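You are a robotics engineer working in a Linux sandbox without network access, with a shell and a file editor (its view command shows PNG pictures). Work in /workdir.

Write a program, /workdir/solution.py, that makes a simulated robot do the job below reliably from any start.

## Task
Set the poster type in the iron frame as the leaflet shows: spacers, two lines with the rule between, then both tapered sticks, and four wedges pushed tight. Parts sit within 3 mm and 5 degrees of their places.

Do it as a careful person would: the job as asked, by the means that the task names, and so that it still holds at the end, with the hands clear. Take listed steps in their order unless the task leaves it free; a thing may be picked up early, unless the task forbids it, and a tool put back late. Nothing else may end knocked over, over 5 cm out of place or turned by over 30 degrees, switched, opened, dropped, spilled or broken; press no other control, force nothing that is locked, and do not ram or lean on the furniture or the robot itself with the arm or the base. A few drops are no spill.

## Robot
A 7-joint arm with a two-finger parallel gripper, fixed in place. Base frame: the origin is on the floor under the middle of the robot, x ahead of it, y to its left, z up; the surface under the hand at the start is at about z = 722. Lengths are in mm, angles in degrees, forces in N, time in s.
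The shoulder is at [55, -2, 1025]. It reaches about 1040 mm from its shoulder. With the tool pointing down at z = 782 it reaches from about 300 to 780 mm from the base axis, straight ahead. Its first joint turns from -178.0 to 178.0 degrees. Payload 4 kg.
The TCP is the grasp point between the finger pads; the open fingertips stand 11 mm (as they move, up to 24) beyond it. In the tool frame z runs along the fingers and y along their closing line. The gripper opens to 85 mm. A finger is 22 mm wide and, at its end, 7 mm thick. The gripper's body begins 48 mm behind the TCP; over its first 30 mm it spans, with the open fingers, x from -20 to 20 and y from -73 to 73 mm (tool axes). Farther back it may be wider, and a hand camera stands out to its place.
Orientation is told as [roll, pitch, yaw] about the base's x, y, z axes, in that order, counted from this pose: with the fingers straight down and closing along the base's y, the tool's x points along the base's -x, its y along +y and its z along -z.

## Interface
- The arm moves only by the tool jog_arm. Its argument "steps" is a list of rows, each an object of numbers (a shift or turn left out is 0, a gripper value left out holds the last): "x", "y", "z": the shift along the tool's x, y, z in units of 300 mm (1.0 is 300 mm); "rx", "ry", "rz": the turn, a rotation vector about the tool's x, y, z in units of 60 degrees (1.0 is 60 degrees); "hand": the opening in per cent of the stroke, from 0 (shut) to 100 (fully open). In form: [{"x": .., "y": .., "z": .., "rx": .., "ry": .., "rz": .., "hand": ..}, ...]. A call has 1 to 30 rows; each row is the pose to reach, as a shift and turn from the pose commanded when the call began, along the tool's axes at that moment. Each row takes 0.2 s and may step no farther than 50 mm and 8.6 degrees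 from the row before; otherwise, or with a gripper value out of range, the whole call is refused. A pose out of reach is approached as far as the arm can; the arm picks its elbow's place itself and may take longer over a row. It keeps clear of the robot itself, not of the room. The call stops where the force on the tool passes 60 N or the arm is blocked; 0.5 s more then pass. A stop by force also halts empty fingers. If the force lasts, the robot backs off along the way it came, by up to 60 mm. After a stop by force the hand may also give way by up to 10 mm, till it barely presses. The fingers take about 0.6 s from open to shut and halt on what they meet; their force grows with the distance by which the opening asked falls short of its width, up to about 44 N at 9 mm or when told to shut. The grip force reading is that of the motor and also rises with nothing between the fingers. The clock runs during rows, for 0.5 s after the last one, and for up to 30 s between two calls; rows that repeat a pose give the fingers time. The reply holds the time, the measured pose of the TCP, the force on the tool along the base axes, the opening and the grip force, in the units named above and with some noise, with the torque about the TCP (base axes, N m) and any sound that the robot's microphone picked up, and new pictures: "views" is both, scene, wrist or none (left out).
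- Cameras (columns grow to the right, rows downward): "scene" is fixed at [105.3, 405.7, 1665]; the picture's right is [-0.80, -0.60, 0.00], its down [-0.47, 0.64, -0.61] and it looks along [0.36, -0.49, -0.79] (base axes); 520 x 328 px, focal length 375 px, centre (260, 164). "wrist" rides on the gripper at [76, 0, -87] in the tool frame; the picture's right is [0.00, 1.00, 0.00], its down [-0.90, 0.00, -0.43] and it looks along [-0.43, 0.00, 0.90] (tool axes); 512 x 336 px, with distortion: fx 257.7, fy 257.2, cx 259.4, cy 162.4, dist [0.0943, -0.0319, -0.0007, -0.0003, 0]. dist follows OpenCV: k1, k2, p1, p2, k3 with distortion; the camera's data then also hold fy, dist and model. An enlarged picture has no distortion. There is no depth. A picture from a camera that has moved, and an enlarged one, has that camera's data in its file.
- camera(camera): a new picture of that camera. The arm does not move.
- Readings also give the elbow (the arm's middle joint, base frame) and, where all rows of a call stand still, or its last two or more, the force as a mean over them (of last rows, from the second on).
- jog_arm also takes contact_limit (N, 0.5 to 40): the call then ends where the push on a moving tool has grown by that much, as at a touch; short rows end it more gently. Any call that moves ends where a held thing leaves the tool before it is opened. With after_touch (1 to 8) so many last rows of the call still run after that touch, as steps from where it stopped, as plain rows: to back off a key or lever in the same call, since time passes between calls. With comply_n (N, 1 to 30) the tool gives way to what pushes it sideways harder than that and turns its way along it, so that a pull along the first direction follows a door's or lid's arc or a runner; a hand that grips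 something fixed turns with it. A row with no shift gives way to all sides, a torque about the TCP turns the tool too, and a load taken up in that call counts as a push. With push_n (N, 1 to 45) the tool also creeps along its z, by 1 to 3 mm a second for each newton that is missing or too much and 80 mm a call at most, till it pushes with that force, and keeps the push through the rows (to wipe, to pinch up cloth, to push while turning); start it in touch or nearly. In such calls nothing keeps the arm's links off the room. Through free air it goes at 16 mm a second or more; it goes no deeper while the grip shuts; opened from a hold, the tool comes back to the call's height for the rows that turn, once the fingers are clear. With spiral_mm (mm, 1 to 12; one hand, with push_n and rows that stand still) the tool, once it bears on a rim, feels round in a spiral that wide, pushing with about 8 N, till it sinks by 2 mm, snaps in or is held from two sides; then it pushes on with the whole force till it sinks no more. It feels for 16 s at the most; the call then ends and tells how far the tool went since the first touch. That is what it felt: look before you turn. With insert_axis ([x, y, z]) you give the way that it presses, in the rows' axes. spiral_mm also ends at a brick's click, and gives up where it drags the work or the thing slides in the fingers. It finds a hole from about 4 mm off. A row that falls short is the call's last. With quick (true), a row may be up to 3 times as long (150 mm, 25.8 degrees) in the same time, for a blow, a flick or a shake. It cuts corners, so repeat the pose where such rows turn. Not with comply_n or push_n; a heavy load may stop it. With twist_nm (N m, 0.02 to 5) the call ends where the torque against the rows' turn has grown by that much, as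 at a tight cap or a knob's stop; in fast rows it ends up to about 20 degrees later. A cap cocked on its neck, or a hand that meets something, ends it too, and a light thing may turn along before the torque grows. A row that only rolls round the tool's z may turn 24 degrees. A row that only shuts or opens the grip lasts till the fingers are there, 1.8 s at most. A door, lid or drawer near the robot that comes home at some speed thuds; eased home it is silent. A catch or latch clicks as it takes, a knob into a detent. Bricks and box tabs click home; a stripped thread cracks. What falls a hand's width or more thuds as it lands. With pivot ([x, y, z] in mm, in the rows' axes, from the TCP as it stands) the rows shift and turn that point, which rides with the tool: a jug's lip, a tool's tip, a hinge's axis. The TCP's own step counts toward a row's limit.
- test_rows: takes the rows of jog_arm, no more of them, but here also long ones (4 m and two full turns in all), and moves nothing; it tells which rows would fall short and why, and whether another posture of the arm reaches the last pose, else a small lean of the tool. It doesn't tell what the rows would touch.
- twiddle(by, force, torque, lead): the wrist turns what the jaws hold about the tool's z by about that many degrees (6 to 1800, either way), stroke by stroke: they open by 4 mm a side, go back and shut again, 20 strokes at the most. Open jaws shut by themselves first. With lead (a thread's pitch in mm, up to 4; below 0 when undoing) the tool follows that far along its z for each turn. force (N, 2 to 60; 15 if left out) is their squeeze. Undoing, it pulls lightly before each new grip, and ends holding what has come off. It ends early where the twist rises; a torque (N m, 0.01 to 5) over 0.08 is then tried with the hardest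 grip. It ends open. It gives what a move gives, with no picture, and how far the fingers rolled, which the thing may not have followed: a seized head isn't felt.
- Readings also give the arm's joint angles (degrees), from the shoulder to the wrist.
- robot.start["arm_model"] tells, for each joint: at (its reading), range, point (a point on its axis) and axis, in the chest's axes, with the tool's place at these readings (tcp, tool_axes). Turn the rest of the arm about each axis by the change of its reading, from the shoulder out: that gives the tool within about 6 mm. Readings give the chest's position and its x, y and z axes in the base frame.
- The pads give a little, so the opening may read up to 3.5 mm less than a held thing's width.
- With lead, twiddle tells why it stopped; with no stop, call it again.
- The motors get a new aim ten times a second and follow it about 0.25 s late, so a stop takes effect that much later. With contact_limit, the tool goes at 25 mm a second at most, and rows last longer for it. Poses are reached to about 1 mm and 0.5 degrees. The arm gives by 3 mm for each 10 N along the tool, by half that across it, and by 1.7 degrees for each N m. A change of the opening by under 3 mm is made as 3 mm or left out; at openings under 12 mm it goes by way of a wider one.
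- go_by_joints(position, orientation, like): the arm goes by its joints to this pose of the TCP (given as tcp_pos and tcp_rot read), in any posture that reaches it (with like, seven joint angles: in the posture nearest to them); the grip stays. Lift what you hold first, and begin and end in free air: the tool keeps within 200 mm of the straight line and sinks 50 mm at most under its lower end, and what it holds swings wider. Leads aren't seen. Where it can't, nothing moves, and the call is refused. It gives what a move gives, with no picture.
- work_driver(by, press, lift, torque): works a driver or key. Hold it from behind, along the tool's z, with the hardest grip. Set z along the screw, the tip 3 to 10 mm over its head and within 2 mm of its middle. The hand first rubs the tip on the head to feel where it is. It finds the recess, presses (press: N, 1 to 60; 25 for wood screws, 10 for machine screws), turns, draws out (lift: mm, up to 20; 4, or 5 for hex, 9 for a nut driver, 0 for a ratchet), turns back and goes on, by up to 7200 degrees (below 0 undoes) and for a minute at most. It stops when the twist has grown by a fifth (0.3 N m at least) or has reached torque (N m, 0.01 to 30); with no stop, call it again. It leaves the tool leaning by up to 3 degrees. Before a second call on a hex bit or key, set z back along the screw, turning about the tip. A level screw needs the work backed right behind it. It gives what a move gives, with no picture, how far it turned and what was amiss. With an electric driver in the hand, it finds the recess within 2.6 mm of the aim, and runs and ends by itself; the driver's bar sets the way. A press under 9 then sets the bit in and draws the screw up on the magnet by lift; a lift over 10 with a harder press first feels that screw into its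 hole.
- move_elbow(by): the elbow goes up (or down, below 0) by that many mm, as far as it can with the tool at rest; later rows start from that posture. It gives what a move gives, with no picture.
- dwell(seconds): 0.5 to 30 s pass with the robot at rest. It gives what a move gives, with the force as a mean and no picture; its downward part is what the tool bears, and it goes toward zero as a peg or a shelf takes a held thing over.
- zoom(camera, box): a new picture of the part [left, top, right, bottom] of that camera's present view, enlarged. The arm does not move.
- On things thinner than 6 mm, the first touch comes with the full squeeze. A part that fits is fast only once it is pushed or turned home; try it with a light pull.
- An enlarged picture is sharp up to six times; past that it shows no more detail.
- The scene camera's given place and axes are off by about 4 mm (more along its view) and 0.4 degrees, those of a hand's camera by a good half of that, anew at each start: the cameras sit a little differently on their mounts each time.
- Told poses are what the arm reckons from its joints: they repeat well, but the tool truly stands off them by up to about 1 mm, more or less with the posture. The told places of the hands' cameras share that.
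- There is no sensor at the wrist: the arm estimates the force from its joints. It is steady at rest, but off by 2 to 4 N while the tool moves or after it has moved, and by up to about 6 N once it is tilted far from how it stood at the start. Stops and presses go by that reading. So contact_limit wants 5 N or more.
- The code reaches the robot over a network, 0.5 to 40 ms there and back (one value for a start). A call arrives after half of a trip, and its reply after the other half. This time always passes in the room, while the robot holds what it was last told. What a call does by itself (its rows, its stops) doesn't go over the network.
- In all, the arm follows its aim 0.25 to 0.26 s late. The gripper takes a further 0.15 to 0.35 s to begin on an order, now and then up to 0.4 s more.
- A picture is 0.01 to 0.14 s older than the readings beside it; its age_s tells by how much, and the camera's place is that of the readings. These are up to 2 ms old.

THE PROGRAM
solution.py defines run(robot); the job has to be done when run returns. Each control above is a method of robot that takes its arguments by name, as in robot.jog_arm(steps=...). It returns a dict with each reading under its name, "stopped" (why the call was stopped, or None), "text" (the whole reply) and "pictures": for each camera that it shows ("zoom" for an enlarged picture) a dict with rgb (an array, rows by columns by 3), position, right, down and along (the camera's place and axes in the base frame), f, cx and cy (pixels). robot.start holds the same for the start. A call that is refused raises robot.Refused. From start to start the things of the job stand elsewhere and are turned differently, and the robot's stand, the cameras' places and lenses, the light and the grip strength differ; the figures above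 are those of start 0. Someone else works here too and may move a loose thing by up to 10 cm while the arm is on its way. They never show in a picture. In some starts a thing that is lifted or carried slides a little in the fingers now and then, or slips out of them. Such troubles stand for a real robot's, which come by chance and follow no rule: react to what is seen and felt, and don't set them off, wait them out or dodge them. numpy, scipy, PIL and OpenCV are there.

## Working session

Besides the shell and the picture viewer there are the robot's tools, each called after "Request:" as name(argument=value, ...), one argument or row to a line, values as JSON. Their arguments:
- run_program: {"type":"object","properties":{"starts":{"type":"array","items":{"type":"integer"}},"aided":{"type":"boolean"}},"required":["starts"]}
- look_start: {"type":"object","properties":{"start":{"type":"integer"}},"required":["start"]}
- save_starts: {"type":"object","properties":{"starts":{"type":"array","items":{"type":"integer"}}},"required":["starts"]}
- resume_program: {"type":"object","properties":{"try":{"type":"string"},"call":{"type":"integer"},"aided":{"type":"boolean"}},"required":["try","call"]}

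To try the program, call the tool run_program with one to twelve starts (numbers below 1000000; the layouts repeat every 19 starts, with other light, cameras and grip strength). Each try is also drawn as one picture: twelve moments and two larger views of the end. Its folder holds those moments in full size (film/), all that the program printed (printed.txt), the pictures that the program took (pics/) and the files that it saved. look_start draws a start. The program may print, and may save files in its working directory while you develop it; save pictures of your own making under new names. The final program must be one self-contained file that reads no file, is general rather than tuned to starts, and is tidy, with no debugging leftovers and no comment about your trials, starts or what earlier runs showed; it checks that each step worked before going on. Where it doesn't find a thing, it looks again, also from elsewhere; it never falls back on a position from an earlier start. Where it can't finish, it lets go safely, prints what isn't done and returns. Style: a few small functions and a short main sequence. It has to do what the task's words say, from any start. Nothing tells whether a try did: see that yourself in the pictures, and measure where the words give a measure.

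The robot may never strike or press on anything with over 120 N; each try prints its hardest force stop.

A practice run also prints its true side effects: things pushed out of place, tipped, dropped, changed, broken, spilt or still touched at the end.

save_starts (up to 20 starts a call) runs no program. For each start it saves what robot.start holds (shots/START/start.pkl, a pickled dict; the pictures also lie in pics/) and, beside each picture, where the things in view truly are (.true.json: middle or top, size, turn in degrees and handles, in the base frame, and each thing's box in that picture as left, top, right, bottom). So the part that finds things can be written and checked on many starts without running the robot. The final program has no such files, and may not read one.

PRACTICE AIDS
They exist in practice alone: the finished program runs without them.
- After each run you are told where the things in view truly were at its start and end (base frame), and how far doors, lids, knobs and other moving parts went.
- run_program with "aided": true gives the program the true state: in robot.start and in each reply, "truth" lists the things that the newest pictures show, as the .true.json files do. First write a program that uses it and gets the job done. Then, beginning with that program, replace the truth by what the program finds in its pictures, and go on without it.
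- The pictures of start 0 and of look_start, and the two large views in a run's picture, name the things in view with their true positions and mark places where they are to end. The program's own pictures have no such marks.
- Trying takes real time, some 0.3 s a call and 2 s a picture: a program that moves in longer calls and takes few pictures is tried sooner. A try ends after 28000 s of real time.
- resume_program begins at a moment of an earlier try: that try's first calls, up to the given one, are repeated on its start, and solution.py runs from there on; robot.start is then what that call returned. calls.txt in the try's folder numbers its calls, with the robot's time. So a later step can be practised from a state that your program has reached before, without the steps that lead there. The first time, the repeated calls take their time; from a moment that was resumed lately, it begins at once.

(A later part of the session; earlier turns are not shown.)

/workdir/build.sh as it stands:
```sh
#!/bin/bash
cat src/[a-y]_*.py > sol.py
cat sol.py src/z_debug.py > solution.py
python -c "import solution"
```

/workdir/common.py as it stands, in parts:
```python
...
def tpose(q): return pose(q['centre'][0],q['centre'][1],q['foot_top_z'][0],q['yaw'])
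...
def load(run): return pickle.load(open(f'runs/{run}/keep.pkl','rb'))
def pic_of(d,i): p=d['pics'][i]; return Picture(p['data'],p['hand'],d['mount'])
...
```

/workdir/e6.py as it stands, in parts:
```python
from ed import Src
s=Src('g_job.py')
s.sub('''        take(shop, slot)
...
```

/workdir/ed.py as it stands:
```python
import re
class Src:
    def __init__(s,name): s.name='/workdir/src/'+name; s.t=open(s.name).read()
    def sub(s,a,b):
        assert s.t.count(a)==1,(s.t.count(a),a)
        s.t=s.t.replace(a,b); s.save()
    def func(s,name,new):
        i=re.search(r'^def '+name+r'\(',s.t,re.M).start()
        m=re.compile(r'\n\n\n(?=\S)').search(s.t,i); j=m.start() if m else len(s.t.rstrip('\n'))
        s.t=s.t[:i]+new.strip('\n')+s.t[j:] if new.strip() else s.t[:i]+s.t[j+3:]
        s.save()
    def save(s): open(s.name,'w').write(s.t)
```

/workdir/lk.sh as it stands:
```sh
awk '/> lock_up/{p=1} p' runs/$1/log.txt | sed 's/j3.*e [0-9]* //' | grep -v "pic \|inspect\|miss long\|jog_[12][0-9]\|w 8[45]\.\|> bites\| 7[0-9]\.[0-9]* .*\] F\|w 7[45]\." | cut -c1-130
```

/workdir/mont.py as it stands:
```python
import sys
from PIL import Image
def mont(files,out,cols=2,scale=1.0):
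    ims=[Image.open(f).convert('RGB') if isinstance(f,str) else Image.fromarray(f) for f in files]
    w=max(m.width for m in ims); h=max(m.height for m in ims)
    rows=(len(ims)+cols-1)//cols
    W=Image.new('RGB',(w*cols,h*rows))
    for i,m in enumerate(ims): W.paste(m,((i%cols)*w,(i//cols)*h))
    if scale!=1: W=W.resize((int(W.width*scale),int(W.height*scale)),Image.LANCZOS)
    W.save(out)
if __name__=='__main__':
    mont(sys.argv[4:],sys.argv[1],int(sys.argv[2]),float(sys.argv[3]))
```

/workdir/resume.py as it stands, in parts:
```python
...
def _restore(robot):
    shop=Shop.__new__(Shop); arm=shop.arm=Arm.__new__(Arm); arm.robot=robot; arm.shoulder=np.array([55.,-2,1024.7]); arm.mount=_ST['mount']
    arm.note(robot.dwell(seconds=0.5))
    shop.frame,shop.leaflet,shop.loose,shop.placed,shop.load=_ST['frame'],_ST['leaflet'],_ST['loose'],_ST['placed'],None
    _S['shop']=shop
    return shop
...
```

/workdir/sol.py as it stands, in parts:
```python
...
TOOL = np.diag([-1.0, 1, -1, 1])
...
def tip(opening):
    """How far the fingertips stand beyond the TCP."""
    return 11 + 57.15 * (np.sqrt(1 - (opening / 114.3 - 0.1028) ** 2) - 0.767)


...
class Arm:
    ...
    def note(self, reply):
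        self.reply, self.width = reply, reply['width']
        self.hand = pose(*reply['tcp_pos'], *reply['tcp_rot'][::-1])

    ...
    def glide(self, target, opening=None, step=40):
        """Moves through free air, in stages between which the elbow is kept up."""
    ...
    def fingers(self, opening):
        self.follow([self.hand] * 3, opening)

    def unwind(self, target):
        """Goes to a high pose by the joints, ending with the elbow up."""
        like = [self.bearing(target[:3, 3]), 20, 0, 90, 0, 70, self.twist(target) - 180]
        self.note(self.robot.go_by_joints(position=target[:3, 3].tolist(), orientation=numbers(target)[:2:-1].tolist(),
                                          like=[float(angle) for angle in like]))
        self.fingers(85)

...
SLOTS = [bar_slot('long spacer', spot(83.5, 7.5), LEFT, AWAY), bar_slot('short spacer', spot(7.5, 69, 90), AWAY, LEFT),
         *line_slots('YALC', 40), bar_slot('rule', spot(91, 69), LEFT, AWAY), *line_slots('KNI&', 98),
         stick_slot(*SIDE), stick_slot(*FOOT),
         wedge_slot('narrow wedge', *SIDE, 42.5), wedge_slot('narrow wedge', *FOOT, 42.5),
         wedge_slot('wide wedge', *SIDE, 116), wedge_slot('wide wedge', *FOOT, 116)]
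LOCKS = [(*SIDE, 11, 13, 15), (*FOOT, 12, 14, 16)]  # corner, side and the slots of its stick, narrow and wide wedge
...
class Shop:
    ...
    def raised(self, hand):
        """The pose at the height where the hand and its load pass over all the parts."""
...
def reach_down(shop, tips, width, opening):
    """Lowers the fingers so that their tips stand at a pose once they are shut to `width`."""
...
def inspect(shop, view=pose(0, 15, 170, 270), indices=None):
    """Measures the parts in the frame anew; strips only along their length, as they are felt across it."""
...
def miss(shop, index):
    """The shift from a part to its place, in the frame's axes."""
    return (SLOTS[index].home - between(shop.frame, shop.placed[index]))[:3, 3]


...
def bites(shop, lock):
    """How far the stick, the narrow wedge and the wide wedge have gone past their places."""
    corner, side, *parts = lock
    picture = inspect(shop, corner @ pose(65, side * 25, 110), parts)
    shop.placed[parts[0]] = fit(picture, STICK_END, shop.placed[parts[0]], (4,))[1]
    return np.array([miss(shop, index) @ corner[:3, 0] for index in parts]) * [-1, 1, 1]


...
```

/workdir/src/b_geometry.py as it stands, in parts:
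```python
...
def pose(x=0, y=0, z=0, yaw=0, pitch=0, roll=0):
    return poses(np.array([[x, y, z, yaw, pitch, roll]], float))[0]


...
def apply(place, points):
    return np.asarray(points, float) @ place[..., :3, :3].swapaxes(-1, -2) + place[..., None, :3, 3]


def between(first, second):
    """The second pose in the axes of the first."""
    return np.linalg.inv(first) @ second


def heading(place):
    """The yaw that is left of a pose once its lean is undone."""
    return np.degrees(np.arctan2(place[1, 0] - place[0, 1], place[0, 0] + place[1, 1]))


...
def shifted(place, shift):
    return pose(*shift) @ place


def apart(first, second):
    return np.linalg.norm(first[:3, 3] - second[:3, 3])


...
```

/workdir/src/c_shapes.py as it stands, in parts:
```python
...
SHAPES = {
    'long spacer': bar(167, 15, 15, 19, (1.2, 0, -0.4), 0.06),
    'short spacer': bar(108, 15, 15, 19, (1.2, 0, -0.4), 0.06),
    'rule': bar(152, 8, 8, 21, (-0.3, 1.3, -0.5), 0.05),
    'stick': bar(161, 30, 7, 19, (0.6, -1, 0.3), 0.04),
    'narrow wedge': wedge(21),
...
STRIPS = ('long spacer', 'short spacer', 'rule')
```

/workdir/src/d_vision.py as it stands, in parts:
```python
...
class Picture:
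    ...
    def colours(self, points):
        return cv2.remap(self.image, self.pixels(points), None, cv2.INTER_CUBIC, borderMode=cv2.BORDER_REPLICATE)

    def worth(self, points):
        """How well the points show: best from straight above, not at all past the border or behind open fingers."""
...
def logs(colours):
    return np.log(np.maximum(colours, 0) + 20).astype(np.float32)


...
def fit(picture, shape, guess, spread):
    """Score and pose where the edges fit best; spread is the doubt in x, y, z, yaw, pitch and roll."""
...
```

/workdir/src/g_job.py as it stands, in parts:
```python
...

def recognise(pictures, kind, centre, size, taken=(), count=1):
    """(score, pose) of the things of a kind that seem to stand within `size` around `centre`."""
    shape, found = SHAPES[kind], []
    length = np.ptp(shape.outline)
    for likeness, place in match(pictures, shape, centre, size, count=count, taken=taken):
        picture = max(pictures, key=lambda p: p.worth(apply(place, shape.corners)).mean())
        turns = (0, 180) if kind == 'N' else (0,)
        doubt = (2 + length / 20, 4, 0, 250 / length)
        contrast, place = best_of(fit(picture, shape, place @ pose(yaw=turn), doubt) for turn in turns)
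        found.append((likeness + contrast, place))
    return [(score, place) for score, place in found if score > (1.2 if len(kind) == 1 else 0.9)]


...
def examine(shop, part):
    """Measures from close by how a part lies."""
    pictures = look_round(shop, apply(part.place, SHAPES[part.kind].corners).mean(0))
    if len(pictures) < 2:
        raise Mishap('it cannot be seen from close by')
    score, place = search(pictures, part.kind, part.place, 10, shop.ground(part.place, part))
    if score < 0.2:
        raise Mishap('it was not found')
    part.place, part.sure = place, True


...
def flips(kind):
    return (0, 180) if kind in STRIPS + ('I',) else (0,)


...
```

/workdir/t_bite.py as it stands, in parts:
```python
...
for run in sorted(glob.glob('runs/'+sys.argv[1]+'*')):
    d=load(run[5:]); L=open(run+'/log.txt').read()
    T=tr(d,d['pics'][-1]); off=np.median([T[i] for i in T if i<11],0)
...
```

View /workdir/v/a.png

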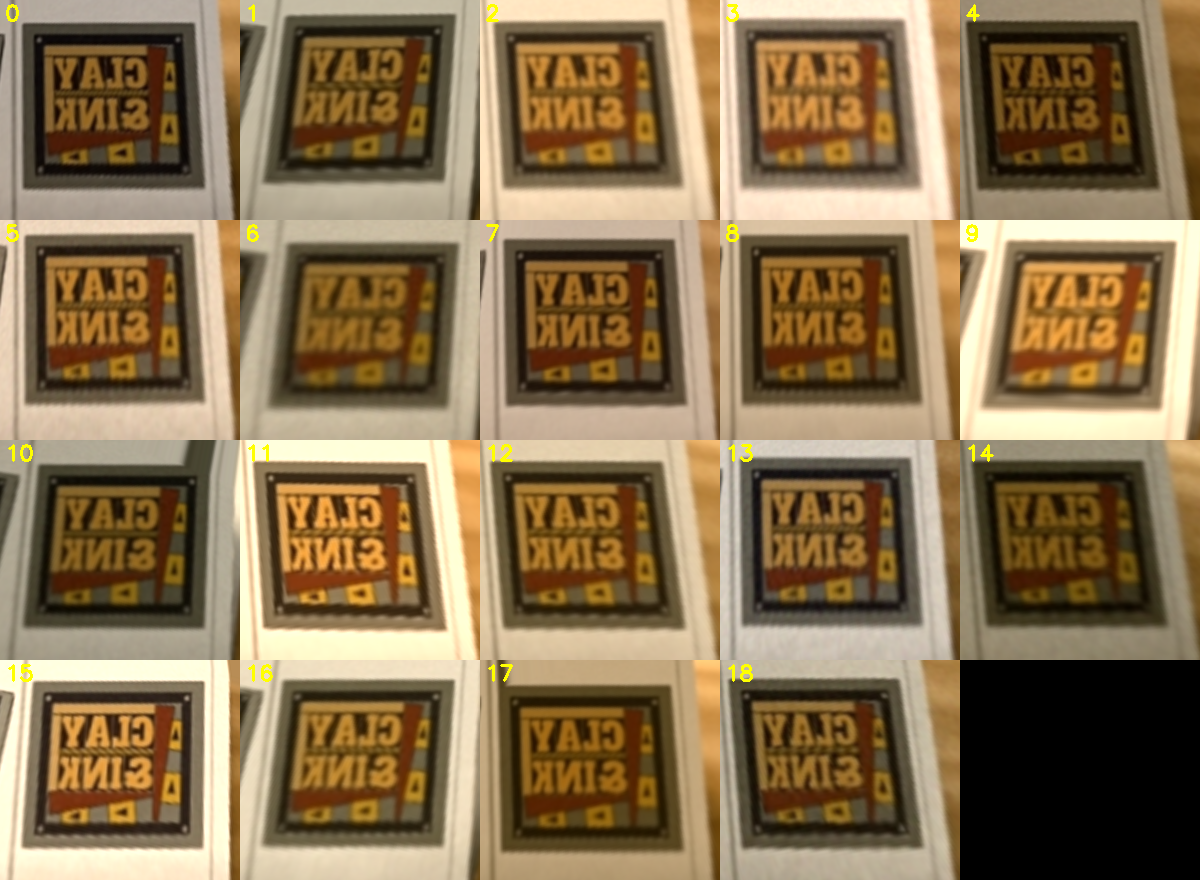

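```bash
cd /workdir && export OMP_NUM_THREADS=1; cat > t_i.py <<'EOF'
from common import *
x,y=np.meshgrid(np.arange(-16,16.01,.2),np.arange(30,-30.01,-.2)); tops=[]; sides={k:[] for k in range(4)}
for run in sorted(glob.glob('runs/02[01]*')):
    d=load(run[5:])
    for i,p in enumerate(d['pics']):
        if p['stack'][-1:] not in (['approach'],['examine']) : continue
        q=[q for q in p['truth'] or [] if q['name']=='letter i block' and q['tilt']==0 and q['foot_top_z'][0]<730]
        if not q: continue
        pic=pic_of(d,i); T=tpose(q[0])
        if pic.worth(apply(T,SHAPES['I'].corners)).min()<0.02 or apart(pic.place,T)>260: continue
        s,T=fit(pic,SHAPES['I'],T,(2,2,0,2))
        if s<0.5: continue
        tops.append(pic.colours(apply(T,np.dstack([x,y,0*x+23]))))
        for k,(half,w) in enumerate(((10.5,25),(25,10.5),(10.5,25),(25,10.5))):
            R=T@pose(yaw=90*k); eye=apply(np.linalg.inv(R),[pic.place[:3,3]])[0]
            if (eye[0]-half)/eye[2]>0.22:
                u,z=np.meshgrid(np.arange(-30,30.01,.2),np.arange(27,-5,-.2)); sides[k].append(pic.colours(apply(R,np.dstack([0*u+half,u,z]))))
print(len(tops),[len(v) for v in sides.values()])
m=np.mean(tops,0); dd=128+4*(m-m[::-1,::-1])
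a=np.hstack([m,m[::-1,::-1],dd]); b=[np.mean(v,0)*2 for v in sides.values() if v]
b=np.vstack(b); H=max(len(a),len(b)); pad=lambda i:np.pad(i,((0,H-len(i)),(0,0),(0,0)))
cv2.imwrite('v/a.png',np.clip(np.hstack([pad(a),pad(b)]),0,255).astype('u1')[...,::-1])
EOF
python t_i.py
```

```text
64 [20, 8, 22, 10]
```

View /workdir/v/a.png

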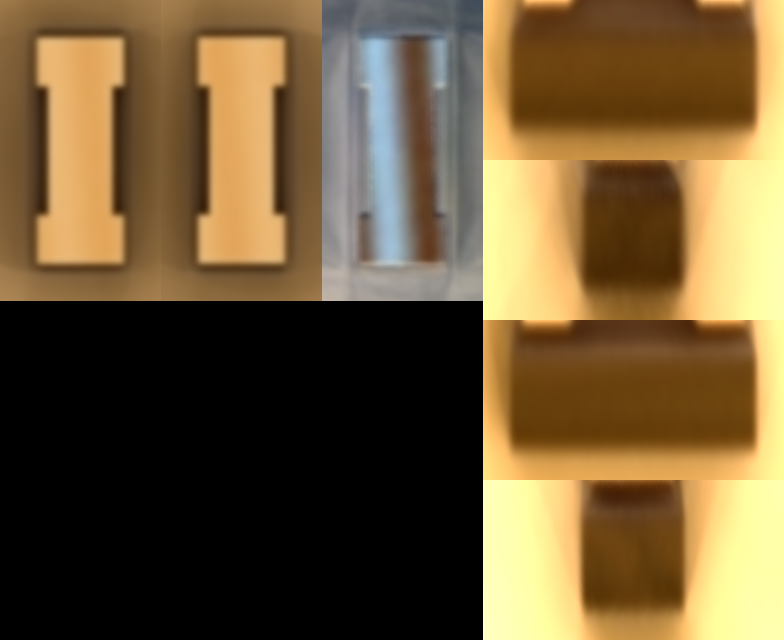

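```bash
cd /workdir && export OMP_NUM_THREADS=1; cat > t_i2.py <<'EOF'
from common import *
def grain(picture, place):
    x, y = np.meshgrid((-3.5, 3.5), np.arange(-19, 20, 2))
    left,right=logs(picture.colours(apply(place, np.dstack([x, y, 0 * x + 23])))).mean(0)
    return left-right
from collections import defaultdict
R=defaultdict(list)
for run in sorted(glob.glob('runs/02[01]*')):
    d=load(run[5:]); out=[]
    for i,p in enumerate(d['pics']):
        if p['stack'][-1:] not in (['approach'],['examine'],['survey']) : continue
        q=[q for q in p['truth'] or [] if q['name']=='letter i block' and q['tilt']==0 and q['foot_top_z'][0]<730]
        if not q: continue
        pic=pic_of(d,i); T=tpose(q[0])
        if pic.worth(apply(T,SHAPES['I'].corners)).min()<0.1: continue
        s,T=fit(pic,SHAPES['I'],T,(2,2,0,2))
        if s<0.45: continue
        g=grain(pic,T); R[p['stack'][-1]].append(g); out.append('%s%d/%d'%(p['stack'][-1][0],1000*(g[2]-g[0]),1000*g[2]))
    print(run[5:],*out)
for k,v in R.items(): print(k,len(v),(np.mean(v,0)*100).round(1),(np.std(v,0)*100).round(1))
EOF
python t_i2.py
```

```text
020_start124 s158/199 s150/193 a146/198 s149/188 s160/199 s143/182 s138/183 e123/156 e146/192 e142/181
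020_start125 s146/150 s139/142 s96/98 s134/147 a172/174
020_start126 s164/205 s85/100 s131/171 s164/202 s89/115 s131/170 e163/208 e167/211 s153/194 s100/114 s142/177 e158/194 s157/198 s90/107 s134/173 a169/218
020_start127 s123/164 s119/155 s64/99 a119/168
020_start128 s120/173 s93/146 a133/191 e140/186 e165/170 e118/168
020_start129 s152/156 s155/161 s146/149 s155/158 s159/165 s161/166 s129/130 s155/158 a160/162 a174/175
020_start130 s151/178 s146/171 s156/181 s146/169 a170/195
020_start131 s167/170 s157/158 a161/174
020_start132 s109/134 a146/166 e79/89 e147/167 e163/186 s143/172 s61/72 s115/138 e112/130 e160/177 e157/189
020_start133 s151/206 s147/199 a147/223
020_start134 s160/180 s90/109 s129/151 a176/206
020_start135 s135/153 s57/72 s108/126 e170/187 e166/186 a182/204
021_start136 s96/97 s96/101 s116/125 s70/70 s114/128 s97/99 s106/118 s111/121 s80/79 s114/121 s88/96 s100/107 s121/135 s73/73 s111/117 a134/146
021_start137 s148/198 s136/187 s138/191 s148/207 s135/190 s146/199 a147/199 a153/216
021_start138 s124/147 s83/95 a177/201 e67/78 e161/179
021_start139 s117/173 s110/151 s24/30 s103/148 a145/201 e128/173 e142/184 e61/85
021_start140 s151/168 s139/154 s147/165 s136/151 a160/178 e59/72 e139/155 e159/179
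021_start141 s138/155 s94/111 a183/204 e75/88 e174/196
021_start142 s144/183 s113/125 a158/206
021_start143 s149/175 s136/161 s136/165 s133/158 a137/174
021_start144 s153/163 s122/164 s94/132 s122/169 a131/171 e117/117 e145/181 e126/157
021_start145 s122/137 s57/69 s107/122 s131/136 s128/143 s63/70 s107/123 e116/128 a152/168
021_start146 s138/174 s135/170 s81/130 a145/196
021_start147 s102/119 s63/66 s98/110 s57/67 a112/122 e77/67 e133/145 e91/98
survey 110 [ 2.3  6.8 14.6] [1.7 1.7 3.9]
approach 26 [ 3.3  8.2 18.7] [2.1 1.6 2.3]
examine 34 [ 2.4  7.  15.5] [1.5 1.7 4.2]
```

```bash
cd /workdir && export OMP_NUM_THREADS=1; python - <<'EOF'
from ed import Src
s=Src('g_job.py')
s.sub('''def recognise(pictures, kind,''','''def clearest(pictures, kind, place):
    return max(pictures, key=lambda picture: picture.worth(apply(place, SHAPES[kind].corners)).mean())


def right_way_up(picture, kind, place):
    """The I has the same outline upside down; the dark streak in its grain belongs on the right."""
    x, y = np.meshgrid((-3.5, 3.5), np.arange(-19, 20, 2))
    left, right = picture.colours(apply(place, np.dstack([x, y, 0 * x + 23]))).mean((0, 2))
    return place @ pose(yaw=180) if kind == 'I' and left < right else place


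def recognise(pictures, kind,''')
s.sub("""        picture = max(pictures, key=lambda p: p.worth(apply(place, shape.corners)).mean())
""","""        picture = clearest(pictures, kind, place)
""")
s.sub("found.append((likeness + contrast, place))","found.append((likeness + contrast, right_way_up(picture, kind, place)))")
s.sub("""    part.place, part.sure = place, True
""","""    part.place, part.sure = right_way_up(clearest(pictures, part.kind, place), part.kind, place), True
""")
s.sub("return (0, 180) if kind in STRIPS + ('I',) else (0,)","return (0, 180) if kind in STRIPS else (0,)")
EOF
./build.sh; cat > t_i3.py <<'EOF'
from common import *
ok=bad=0
for run in sorted(glob.glob('runs/02[01]*')):
    d=load(run[5:])
    for i,p in enumerate(d['pics']):
        if p['stack'][-1:] not in (['approach'],['examine'],['survey']) : continue
        q=[q for q in p['truth'] or [] if q['name']=='letter i block' and q['tilt']==0 and q['foot_top_z'][0]<730]
        if not q: continue
        pic=pic_of(d,i); T=tpose(q[0])
        if pic.worth(apply(T,SHAPES['I'].corners)).min()<0.1: continue
        f=recognise([pic],'I',T@pose(3,2,0,77),(40,40))
        if f:
            g=abs(heading(between(T,f[0][1])))<10; ok+=g; bad+=not g
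print(ok,bad)
EOF
python t_i3.py; cat > t_force.py <<'EOF'
from common import *
import re
for run in sorted(glob.glob('runs/021*')):
    L=open(run+'/log.txt').read(); L=L[L.index('> lock_up'):]; d=load(run[5:]); out=[]
    for m in re.finditer(r'> drive +(\d+)\n((?: +#.*\n)+)',L):
        rows=[(np.array(a.split(),float),np.array(b.split(','),float),float(w)) for a,b,w in re.findall(r'\[([^\]]*)\] F \[([^\]]*)\] w (\S+)',m[2])]
        held=[r for r in rows if r[2]<45]; way=SLOTS[int(m[1])].push; ah=d['frame'][:3,:3]@way
        out.append('%s: %.1fN/%.1fmm'%(m[1],-(held[-1][1]-held[0][1])@ah,(held[-1][0]-held[0][0])[:3]@way))
    pin=[re.findall(r' w (\S+) (\S+)',m[1])[-3] for m in re.finditer(r'> pinch\n((?: +#.*\n)+)',L)]
    print(run[5:],*out,'| pinch',*['%s:%s'%p for p in pin])
EOF
python t_force.py
```

```text
170 0
021_start136 15: 2.5N/2.0mm 16: 3.1N/2.9mm | pinch 59.2:18.0 59.6:11.4 58.9:7.5
021_start137 15: 1.7N/1.9mm 16: 4.9N/2.7mm | pinch 58.7:21.3 60.0:10.4 60.0:11.7 59.3:9.9
021_start138 16: 2.6N/1.4mm 15: 2.3N/1.1mm | pinch 59.7:17.9 59.7:9.3 59.9:9.3 59.7:9.2 59.9:9.3 58.9:15.3 59.7:9.1
021_start139 15: 1.1N/2.1mm 16: 4.4N/2.0mm | pinch 60.0:14.0 60.0:7.5 59.2:14.1 60.0:7.7 59.6:7.6 60.0:7.0 59.6:7.1
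021_start140 15: -0.9N/1.3mm 16: 0.5N/1.5mm 16: 0.0N/0.0mm | pinch 60.0:15.7 59.5:9.0 59.2:14.4 60.0:8.5 59.5:9.0
021_start141 16: 3.1N/2.6mm 15: 1.4N/2.2mm | pinch 58.8:20.1 58.8:19.2 59.1:19.3
021_start142 15: 1.3N/1.9mm 16: 6.8N/2.5mm | pinch 58.9:17.1 59.6:10.8 59.6:9.8 59.2:18.2 59.6:10.2
021_start143 15: 2.2N/1.3mm 16: 1.8N/2.2mm | pinch 59.7:14.5 59.9:8.0 59.9:7.6 59.9:8.2 59.1:13.8 59.1:12.5 59.7:14.8
021_start144 16: 3.6N/2.4mm 15: 2.8N/2.2mm | pinch 59.2:17.9 59.2:10.3 60.0:11.3
021_start145 16: 2.9N/2.7mm 15: 3.2N/2.3mm | pinch 59.2:20.1 57.9:14.3 58.9:19.6
021_start146 15: 4.1N/2.7mm 16: 3.7N/1.2mm | pinch 59.2:14.6 60.0:9.2 59.6:15.3 60.0:9.0 59.6:8.6
021_start147 15: 3.4N/3.2mm 16: 2.0N/2.8mm | pinch 59.6:13.5 60.0:7.4 59.6:14.6 59.6:7.1
```

```bash
cd /workdir && for r in runs/01[0-6]*; do echo "== $r $(wc -l < $r/printed.txt) $(wc -l < $r/calls.txt)"; done; cat resume.py | head -60; for r in runs/01[0-2]*; do echo == $r; tail -45 $r/printed.txt | cut -c1-170; done
```

```text
== runs/010_start0 27 50
== runs/011_start5 15 24
== runs/012_start5 1 557
== runs/013_start38 26 530
== runs/013_start41 1 495
== runs/013_start52 1 515
== runs/013_start54 4 154
== runs/014_start52 1 586
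== runs/015_start52 18 519
== runs/016_start52 15 637
"""usage: resume.py RUN PIC BODYFILE -> solution.py that goes on from that picture"""
import sys,pickle,base64,os
run,i,body=sys.argv[1],int(sys.argv[2]),open(sys.argv[3]).read()
d=pickle.load(open(f'runs/{run}/keep.pkl','rb')); p=d['pics'][i]
st=dict(frame=p['frame'],mount=p['mount'],leaflet=p['leaflet'],loose=p['loose'],placed=p['placed'],hand=p['hand'])
os.system('./build.sh')
src=open('sol.py').read()+f'''
import pickle as _p, base64 as _b
_ST=_p.loads(_b.b64decode({base64.b64encode(pickle.dumps(st))!r}))
def _restore(robot):
    shop=Shop.__new__(Shop); arm=shop.arm=Arm.__new__(Arm); arm.robot=robot; arm.shoulder=np.array([55.,-2,1024.7]); arm.mount=_ST['mount']
    arm.note(robot.dwell(seconds=0.5))
    shop.frame,shop.leaflet,shop.loose,shop.placed,shop.load=_ST['frame'],_ST['leaflet'],_ST['loose'],_ST['placed'],None
    _S['shop']=shop
    return shop
'''+body+open('src/z_debug.py').read()
open('solution.py','w').write(src); print('call',p['n'],p['stack'])
== runs/010_start0
J gbj [450.2, -100.0, 1019.8] [-0.6, -1.2, 0.4] 85.1 [-17.6, 14.6, -4.0, 94.5, 1.2, 70.8, 13.2] [159.0, -37.1, 1431.9] 7.3 
back d=3 [510.1, -6.2, 767.2] [-0.7, 1.1, 0.1] 0.0   13.5 S
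back d=7 [509.7, -1.7, 762.6] [-0.2, 0.8, 0.1] 0.0   16.4 S
back d=9 [510.1, -1.2, 761.7] [-0.1, 0.9, -0.4] 0.0   19.3 S
back d=11 [510.1, -0.1, 758.6] [-0.5, 0.6, -0.1] 0.0   22.1 S
back d=13 [509.8, -0.1, 757.1] [1.2, 0.0, 0.0] 0.0   25.0 S
back d=15 [510.0, -0.0, 754.9] [-0.6, 1.4, -0.2] 0.0   27.6 S
back d=18 [509.9, -0.1, 752.0] [-0.2, 0.3, -0.6] 0.0   30.4 S
back d=21 [510.2, -0.1, 749.4] [-0.4, 1.8, 0.4] 0.0   33.3 S
J [510.2, 9.6, 799.6] [-0.3, 0.5, 0.5] 0.0 [15.2, 38.9, 21.4, 104.8, -21.0, 40.6, -72.0] [317.7, 64.1, 1351.0] 37.1 
edge d=3 [509.7, -1.5, 767.3] [-0.8, 1.1, -0.8] 0.0   40.6 S
edge d=11 [509.9, -1.5, 759.4] [-0.3, 1.2, 0.9] 0.0   44.0 S
edge d=15 [510.3, -1.7, 754.9] [-0.6, 1.0, -0.5] 0.0   47.3 S
edge d=21 [509.7, -1.4, 748.9] [-0.1, 1.2, 0.8] 0.0   50.6 S
push [509.7, -1.4, 748.9] [0.4, 3.0, 0.7] 0.0   51.7 
push [509.7, -1.4, 748.9] [1.0, 6.6, 0.8] 0.0   52.9 
push [509.7, -1.4, 748.9] [0.7, 9.9, 0.9] 0.0   54.0 
push [509.7, -1.4, 749.0] [1.1, 12.0, 0.7] 0.0   55.1 
again [509.8, -1.5, 760.2] [-0.5, 0.9, 0.3] 0.0   57.6 S
J [510.2, 10.5, 850.0] [-0.4, -0.6, 0.3] 0.0 [18.0, 33.6, 24.8, 103.0, -18.3, 47.1, -74.6] [285.1, 67.3, 1374.0] 59.7 
J elbow [509.8, 10.6, 849.9] [-0.2, -0.3, -0.4] 0.0 [10.0, 32.5, 12.7, 102.5, -9.3, 45.8, -82.8] [285.1, 34.0, 1379.1] 61.0 
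J [509.9, 10.6, 849.5] [-0.5, -0.5, -0.2] 0.0 [22.0, 34.7, 31.1, 103.2, -23.2, 48.3, -139.9] [287.1, 85.1, 1368.9] 63.3 
J elbow [510.2, 10.2, 849.8] [-1.5, 0.1, -0.4] 0.0 [15.4, 33.2, 21.0, 102.8, -15.8, 46.6, -146.6] [285.9, 55.9, 1376.0] 64.4 
J [510.2, 9.8, 849.8] [0.2, -0.2, -0.8] 0.0 [-35.5, 50.2, -63.2, 100.4, 50.4, 63.0, 115.2] [315.0, -193.0, 1299.0] 74.4 
J elbow [509.8, 9.9, 849.9] [-0.3, -0.3, -0.2] 0.0 [-10.0, 33.9, -16.6, 101.5, 12.8, 46.6, 147.5] [289.1, -45.9, 1375.1] 76.6 
J [450.4, 100.5, 850.3] [0.3, 0.0, -0.4] 0.0 [29.2, 28.5, 20.6, 111.7, -14.5, 42.2, 19.6] [240.1, 94.1, 1394.0] 80.8 
J elbow [450.4, 100.3, 850.1] [0.2, 0.0, -0.5] 0.0 [29.1, 28.5, 20.6, 111.7, -14.4, 42.3, 19.8] [240.0, 93.9, 1393.0] 81.6 
== runs/011_start5
Traceback (most recent call last):
  File "solution.py", line 877, in run
    try: _run(_Spy(robot))
         ~~~~^^^^^^^^^^^^^
  File "solution.py", line 817, in run
    measure_frame(shop)
    ~~~~~~~~~~~~~^^^^^^
  File "solution.py", line 845, in g
    try: r = f(*a, **k)
             ~^^^^^^^^^
  File "solution.py", line 529, in measure_frame
    raise Mishap("the frame's rivets were not measured")
<run_path>.Mishap: the frame's rivets were not measured

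calls 24 pics 11 real 33 mishaps ['! measure_frame Mishap("the frame\'s rivets were not measured")']
== runs/012_start5
calls 557 pics 83 real 1162 mishaps []
```

```bash
cd /workdir && for r in runs/01[56]*; do echo == $r; cat $r/printed.txt | cut -c1-260; done; cat body1.py; tail -3 runs/021_start140/calls.txt; tail -5 runs/021_start140/log.txt | cut -c1-400
```

```text
== runs/015_start52
Traceback (most recent call last):
  File "solution.py", line 1038, in run
    try: _run(_Spy(robot))
         ~~~~^^^^^^^^^^^^^
  File "solution.py", line 980, in run
    drive(shop, parts[2]); both(shop)
    ~~~~~^^^^^^^^^^^^^^^^
  File "solution.py", line 1005, in g
    try: r = f(*a, **k)
             ~^^^^^^^^^
  File "solution.py", line 909, in drive
    get_behind(shop, index, ahead)
    ~~~~~~~~~~^^^^^^^^^^^^^^^^^^^^
  File "solution.py", line 824, in get_behind
    raise Mishap('the fingers found no room behind it')
<run_path>.Mishap: the fingers found no room behind it

calls 53 pics 7 real 233
== runs/016_start52
Traceback (most recent call last):
  File "solution.py", line 1058, in run
    try: _run(_Spy(robot))
         ~~~~^^^^^^^^^^^^^
  File "solution.py", line 1001, in run
    lock_up(shop); inspect(shop)
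    ~~~~~~~^^^^^^
  File "solution.py", line 1025, in g
    try: r = f(*a, **k)
             ~^^^^^^^^^
  File "solution.py", line 958, in lock_up
    raise Mishap('the wedges do not stay tight')
<run_path>.Mishap: the wedges do not stay tight

calls 247 pics 28 real 674
def run(robot):
    shop=_restore(robot)
    for i in (13,14,15,16): set_part(shop,i)
    lock_up(shop); inspect(shop)
634 1102.6 s camera
635 1106.3 s jog_arm
636 1106.4 s camera
> inspect 
  #635 t=1106 jog_15  [ -0.1  14.9 169.9 -89.9   0.1  -0.1] F [-0.49, -1.06, -1.85] w 84.8 0.0 j3 -1.0 j7 6.3 e 1393 
  #636 pic 109
< inspect 
  miss long[ 0.3 -0.1  0. ] shor[ 0.2 -0.5  0. ] Y[ 0.3  0.4 -0.3] A[0.2 0.4 0. ] L[ 0.2  0.2 -0.2] C[0.1 0.4 0.1] rule[0.7 0.  0. ] K[0.5 0.6 0.2] N[0.4 0.5 0.1] I[0.3 0.5 0.1] &[0.4 0.4 0.2] stic[ 0. -1.  0.] stic[0.1 0.2 0. ] narr[-0.   1.  -0.3] narr[-2.1  0.3  0.1] wide[0.3 1.2 0.1] wide[-1.6  0.1 -0.2] seen 1 1 1 1 1 1 1 1 1 1 1 1 1 1 1 1 1
```

```bash
cd /workdir && sed -i "s/    _S\['shop'\]=shop/    shop.seen,shop.tried={},[]; _S['shop']=shop/" resume.py && cat > body_force.py <<'EOF'
def probe(shop,index,steps):
    arm, slot = shop.arm, SLOTS[index]
    ahead = shop.frame[:3, :3] @ slot.push
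    zero = (shop.frame @ slot.home @ slot.grip)[:3, 3] @ ahead
    reach_down(shop, shifted(shop.frame @ slot.home, -(miss(shop, index) @ slot.push) * ahead) @ slot.grip, 42, 52)
    arm.fingers(0); out=[]
    h0=arm.hand.copy()
    from_=0
    for d in steps:
        # rows are shifts from the commanded pose
        s=between(arm.hand@TOOL,shifted(arm.hand,d*ahead)@TOOL)[:3,3]/300
        r=arm.robot.jog_arm(steps=[dict(x=float(s[0]),y=float(s[1]),z=float(s[2]))]*4); arm.note(r)
        out.append('%.1f:%.1f'%(apply(arm.hand, [[0, 0, 3 - tip(42)]])[0] @ ahead-zero,-np.dot(r.get('mean force',r['wrist_force']),ahead)))
    print(index,*out)
    arm.fingers(52)
    arm.glide(shop.raised(arm.hand), step=20)
def run(robot):
    shop=_restore(robot)
    for lock in LOCKS: print(bites(shop,lock))
    probe(shop,15,[-1]*7+[1]*7); print(bites(shop,LOCKS[0]))
    probe(shop,16,[-1]*7+[1]*7); print(bites(shop,LOCKS[1]))
    probe(shop,15,[1]*12); print(bites(shop,LOCKS[0]))
    probe(shop,16,[1]*12); print(bites(shop,LOCKS[1]))
    probe(shop,13,[1]*12); print(bites(shop,LOCKS[0]))
    probe(shop,14,[1]*12); print(bites(shop,LOCKS[1]))
    inspect(shop)
EOF
python resume.py 021_start140 109 body_force.py
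```

```text
  File "/workdir/resume.py", line 14
    shop.seen,shop.tried={},[]; _S['shop']=shop
                          ^
SyntaxError: f-string: valid expression required before '}'
```

Request:
resume_program(
  try="021_start140",
  call=636,
  aided=true,
)

```text
start 140: the program ran to its end; ended at 1144 s after 42 calls; force stops 0; side effects: none; picture: runs/022_start140/film.png
truly, at the start (base frame, mm): long spacer middle [605.0, -351.0, 731.0], turned -89.0 degrees; short spacer middle [331.0, 12.0, 731.0], turned -54.0 degrees; letter c block middle [516.0, 172.0, 734.0], turned -143.0 degrees; letter l block middle [530.0, 373.0, 734.0], turned -89.0 degrees; letter a block middle [365.0, 290.0, 734.0], turned -174.0 degrees; letter y block middle [430.0, 211.0, 734.0], turned -121.0 degrees; ampersand block middle [676.0, 206.0, 734.0], turned 134.0 degrees; letter i block middle [744.0, 340.0, 734.0], turned 37.0 degrees; letter n block middle [296.0, 157.0, 734.0], turned -23.0 degrees; letter k block middle [671.0, 288.0, 734.0], turned 42.0 degrees; brass rule middle [556.0, -304.0, 734.0], turned -96.0 degrees; tapered stick middle [510.0, -315.0, 731.0], turned -88.0 degrees; tapered stick middle [449.0, -342.0, 731.0], turned 83.0 degrees; wide wedge middle [329.0, -200.0, 731.0], turned 2.0 degrees; wide wedge middle [347.0, -290.0, 731.0], turned -18.0 degrees; narrow wedge middle [311.0, -359.0, 731.0], turned 18.0 degrees
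truly, at the end (base frame, mm): long spacer middle [588.0, -32.0, 756.0], turned -90.0 degrees; short spacer middle [526.0, 44.0, 756.0], turned 0.0 degrees; letter c block middle [555.0, -96.0, 758.0], turned -90.0 degrees; letter l block middle [555.0, -61.0, 758.0], turned -90.0 degrees; letter a block middle [555.0, -25.0, 758.0], turned -90.0 degrees; letter y block middle [555.0, 17.0, 758.0], turned -90.0 degrees; ampersand block middle [497.0, -90.0, 758.0], turned -90.0 degrees; letter i block middle [497.0, -55.0, 758.0], turned -90.0 degrees; letter n block middle [497.0, -22.0, 758.0], turned -90.0 degrees; letter k block middle [497.0, 19.0, 758.0], turned -90.0 degrees; brass rule middle [526.0, -39.0, 758.0], turned -90.0 degrees; tapered stick middle [463.0, -32.0, 756.0], turned -86.0 degrees; tapered stick middle [510.0, -124.0, 756.0], turned 176.0 degrees; wide wedge middle [478.0, -144.0, 756.0], turned -4.0 degrees; wide wedge middle [443.0, -65.0, 756.0], turned 94.0 degrees; narrow wedge middle [551.0, -149.0, 756.0], turned -4.0 degrees
frame: it found no way there; nothing moved
frame: it found no way there; nothing moved
frame: it found no way there; nothing moved
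frame: it found no way there; nothing moved
frame: it found no way there; nothing moved
frame: it found no way there; nothing moved
frame: it found no way there; nothing moved
gave up on the frame
the long spacer is not set; the short spacer is not set; the Y is not set; the A is not set; the L is not set; the C is not set; the rule is not set; the K is not set; the N is not set; the I is not set; the & is not set; the stick is not set; the stick is not set; the narrow wedge is not set; the narrow wedge is not set; the wide wedge is not set; the wide wedge is not set
calls 35 pics 14 real 64
```

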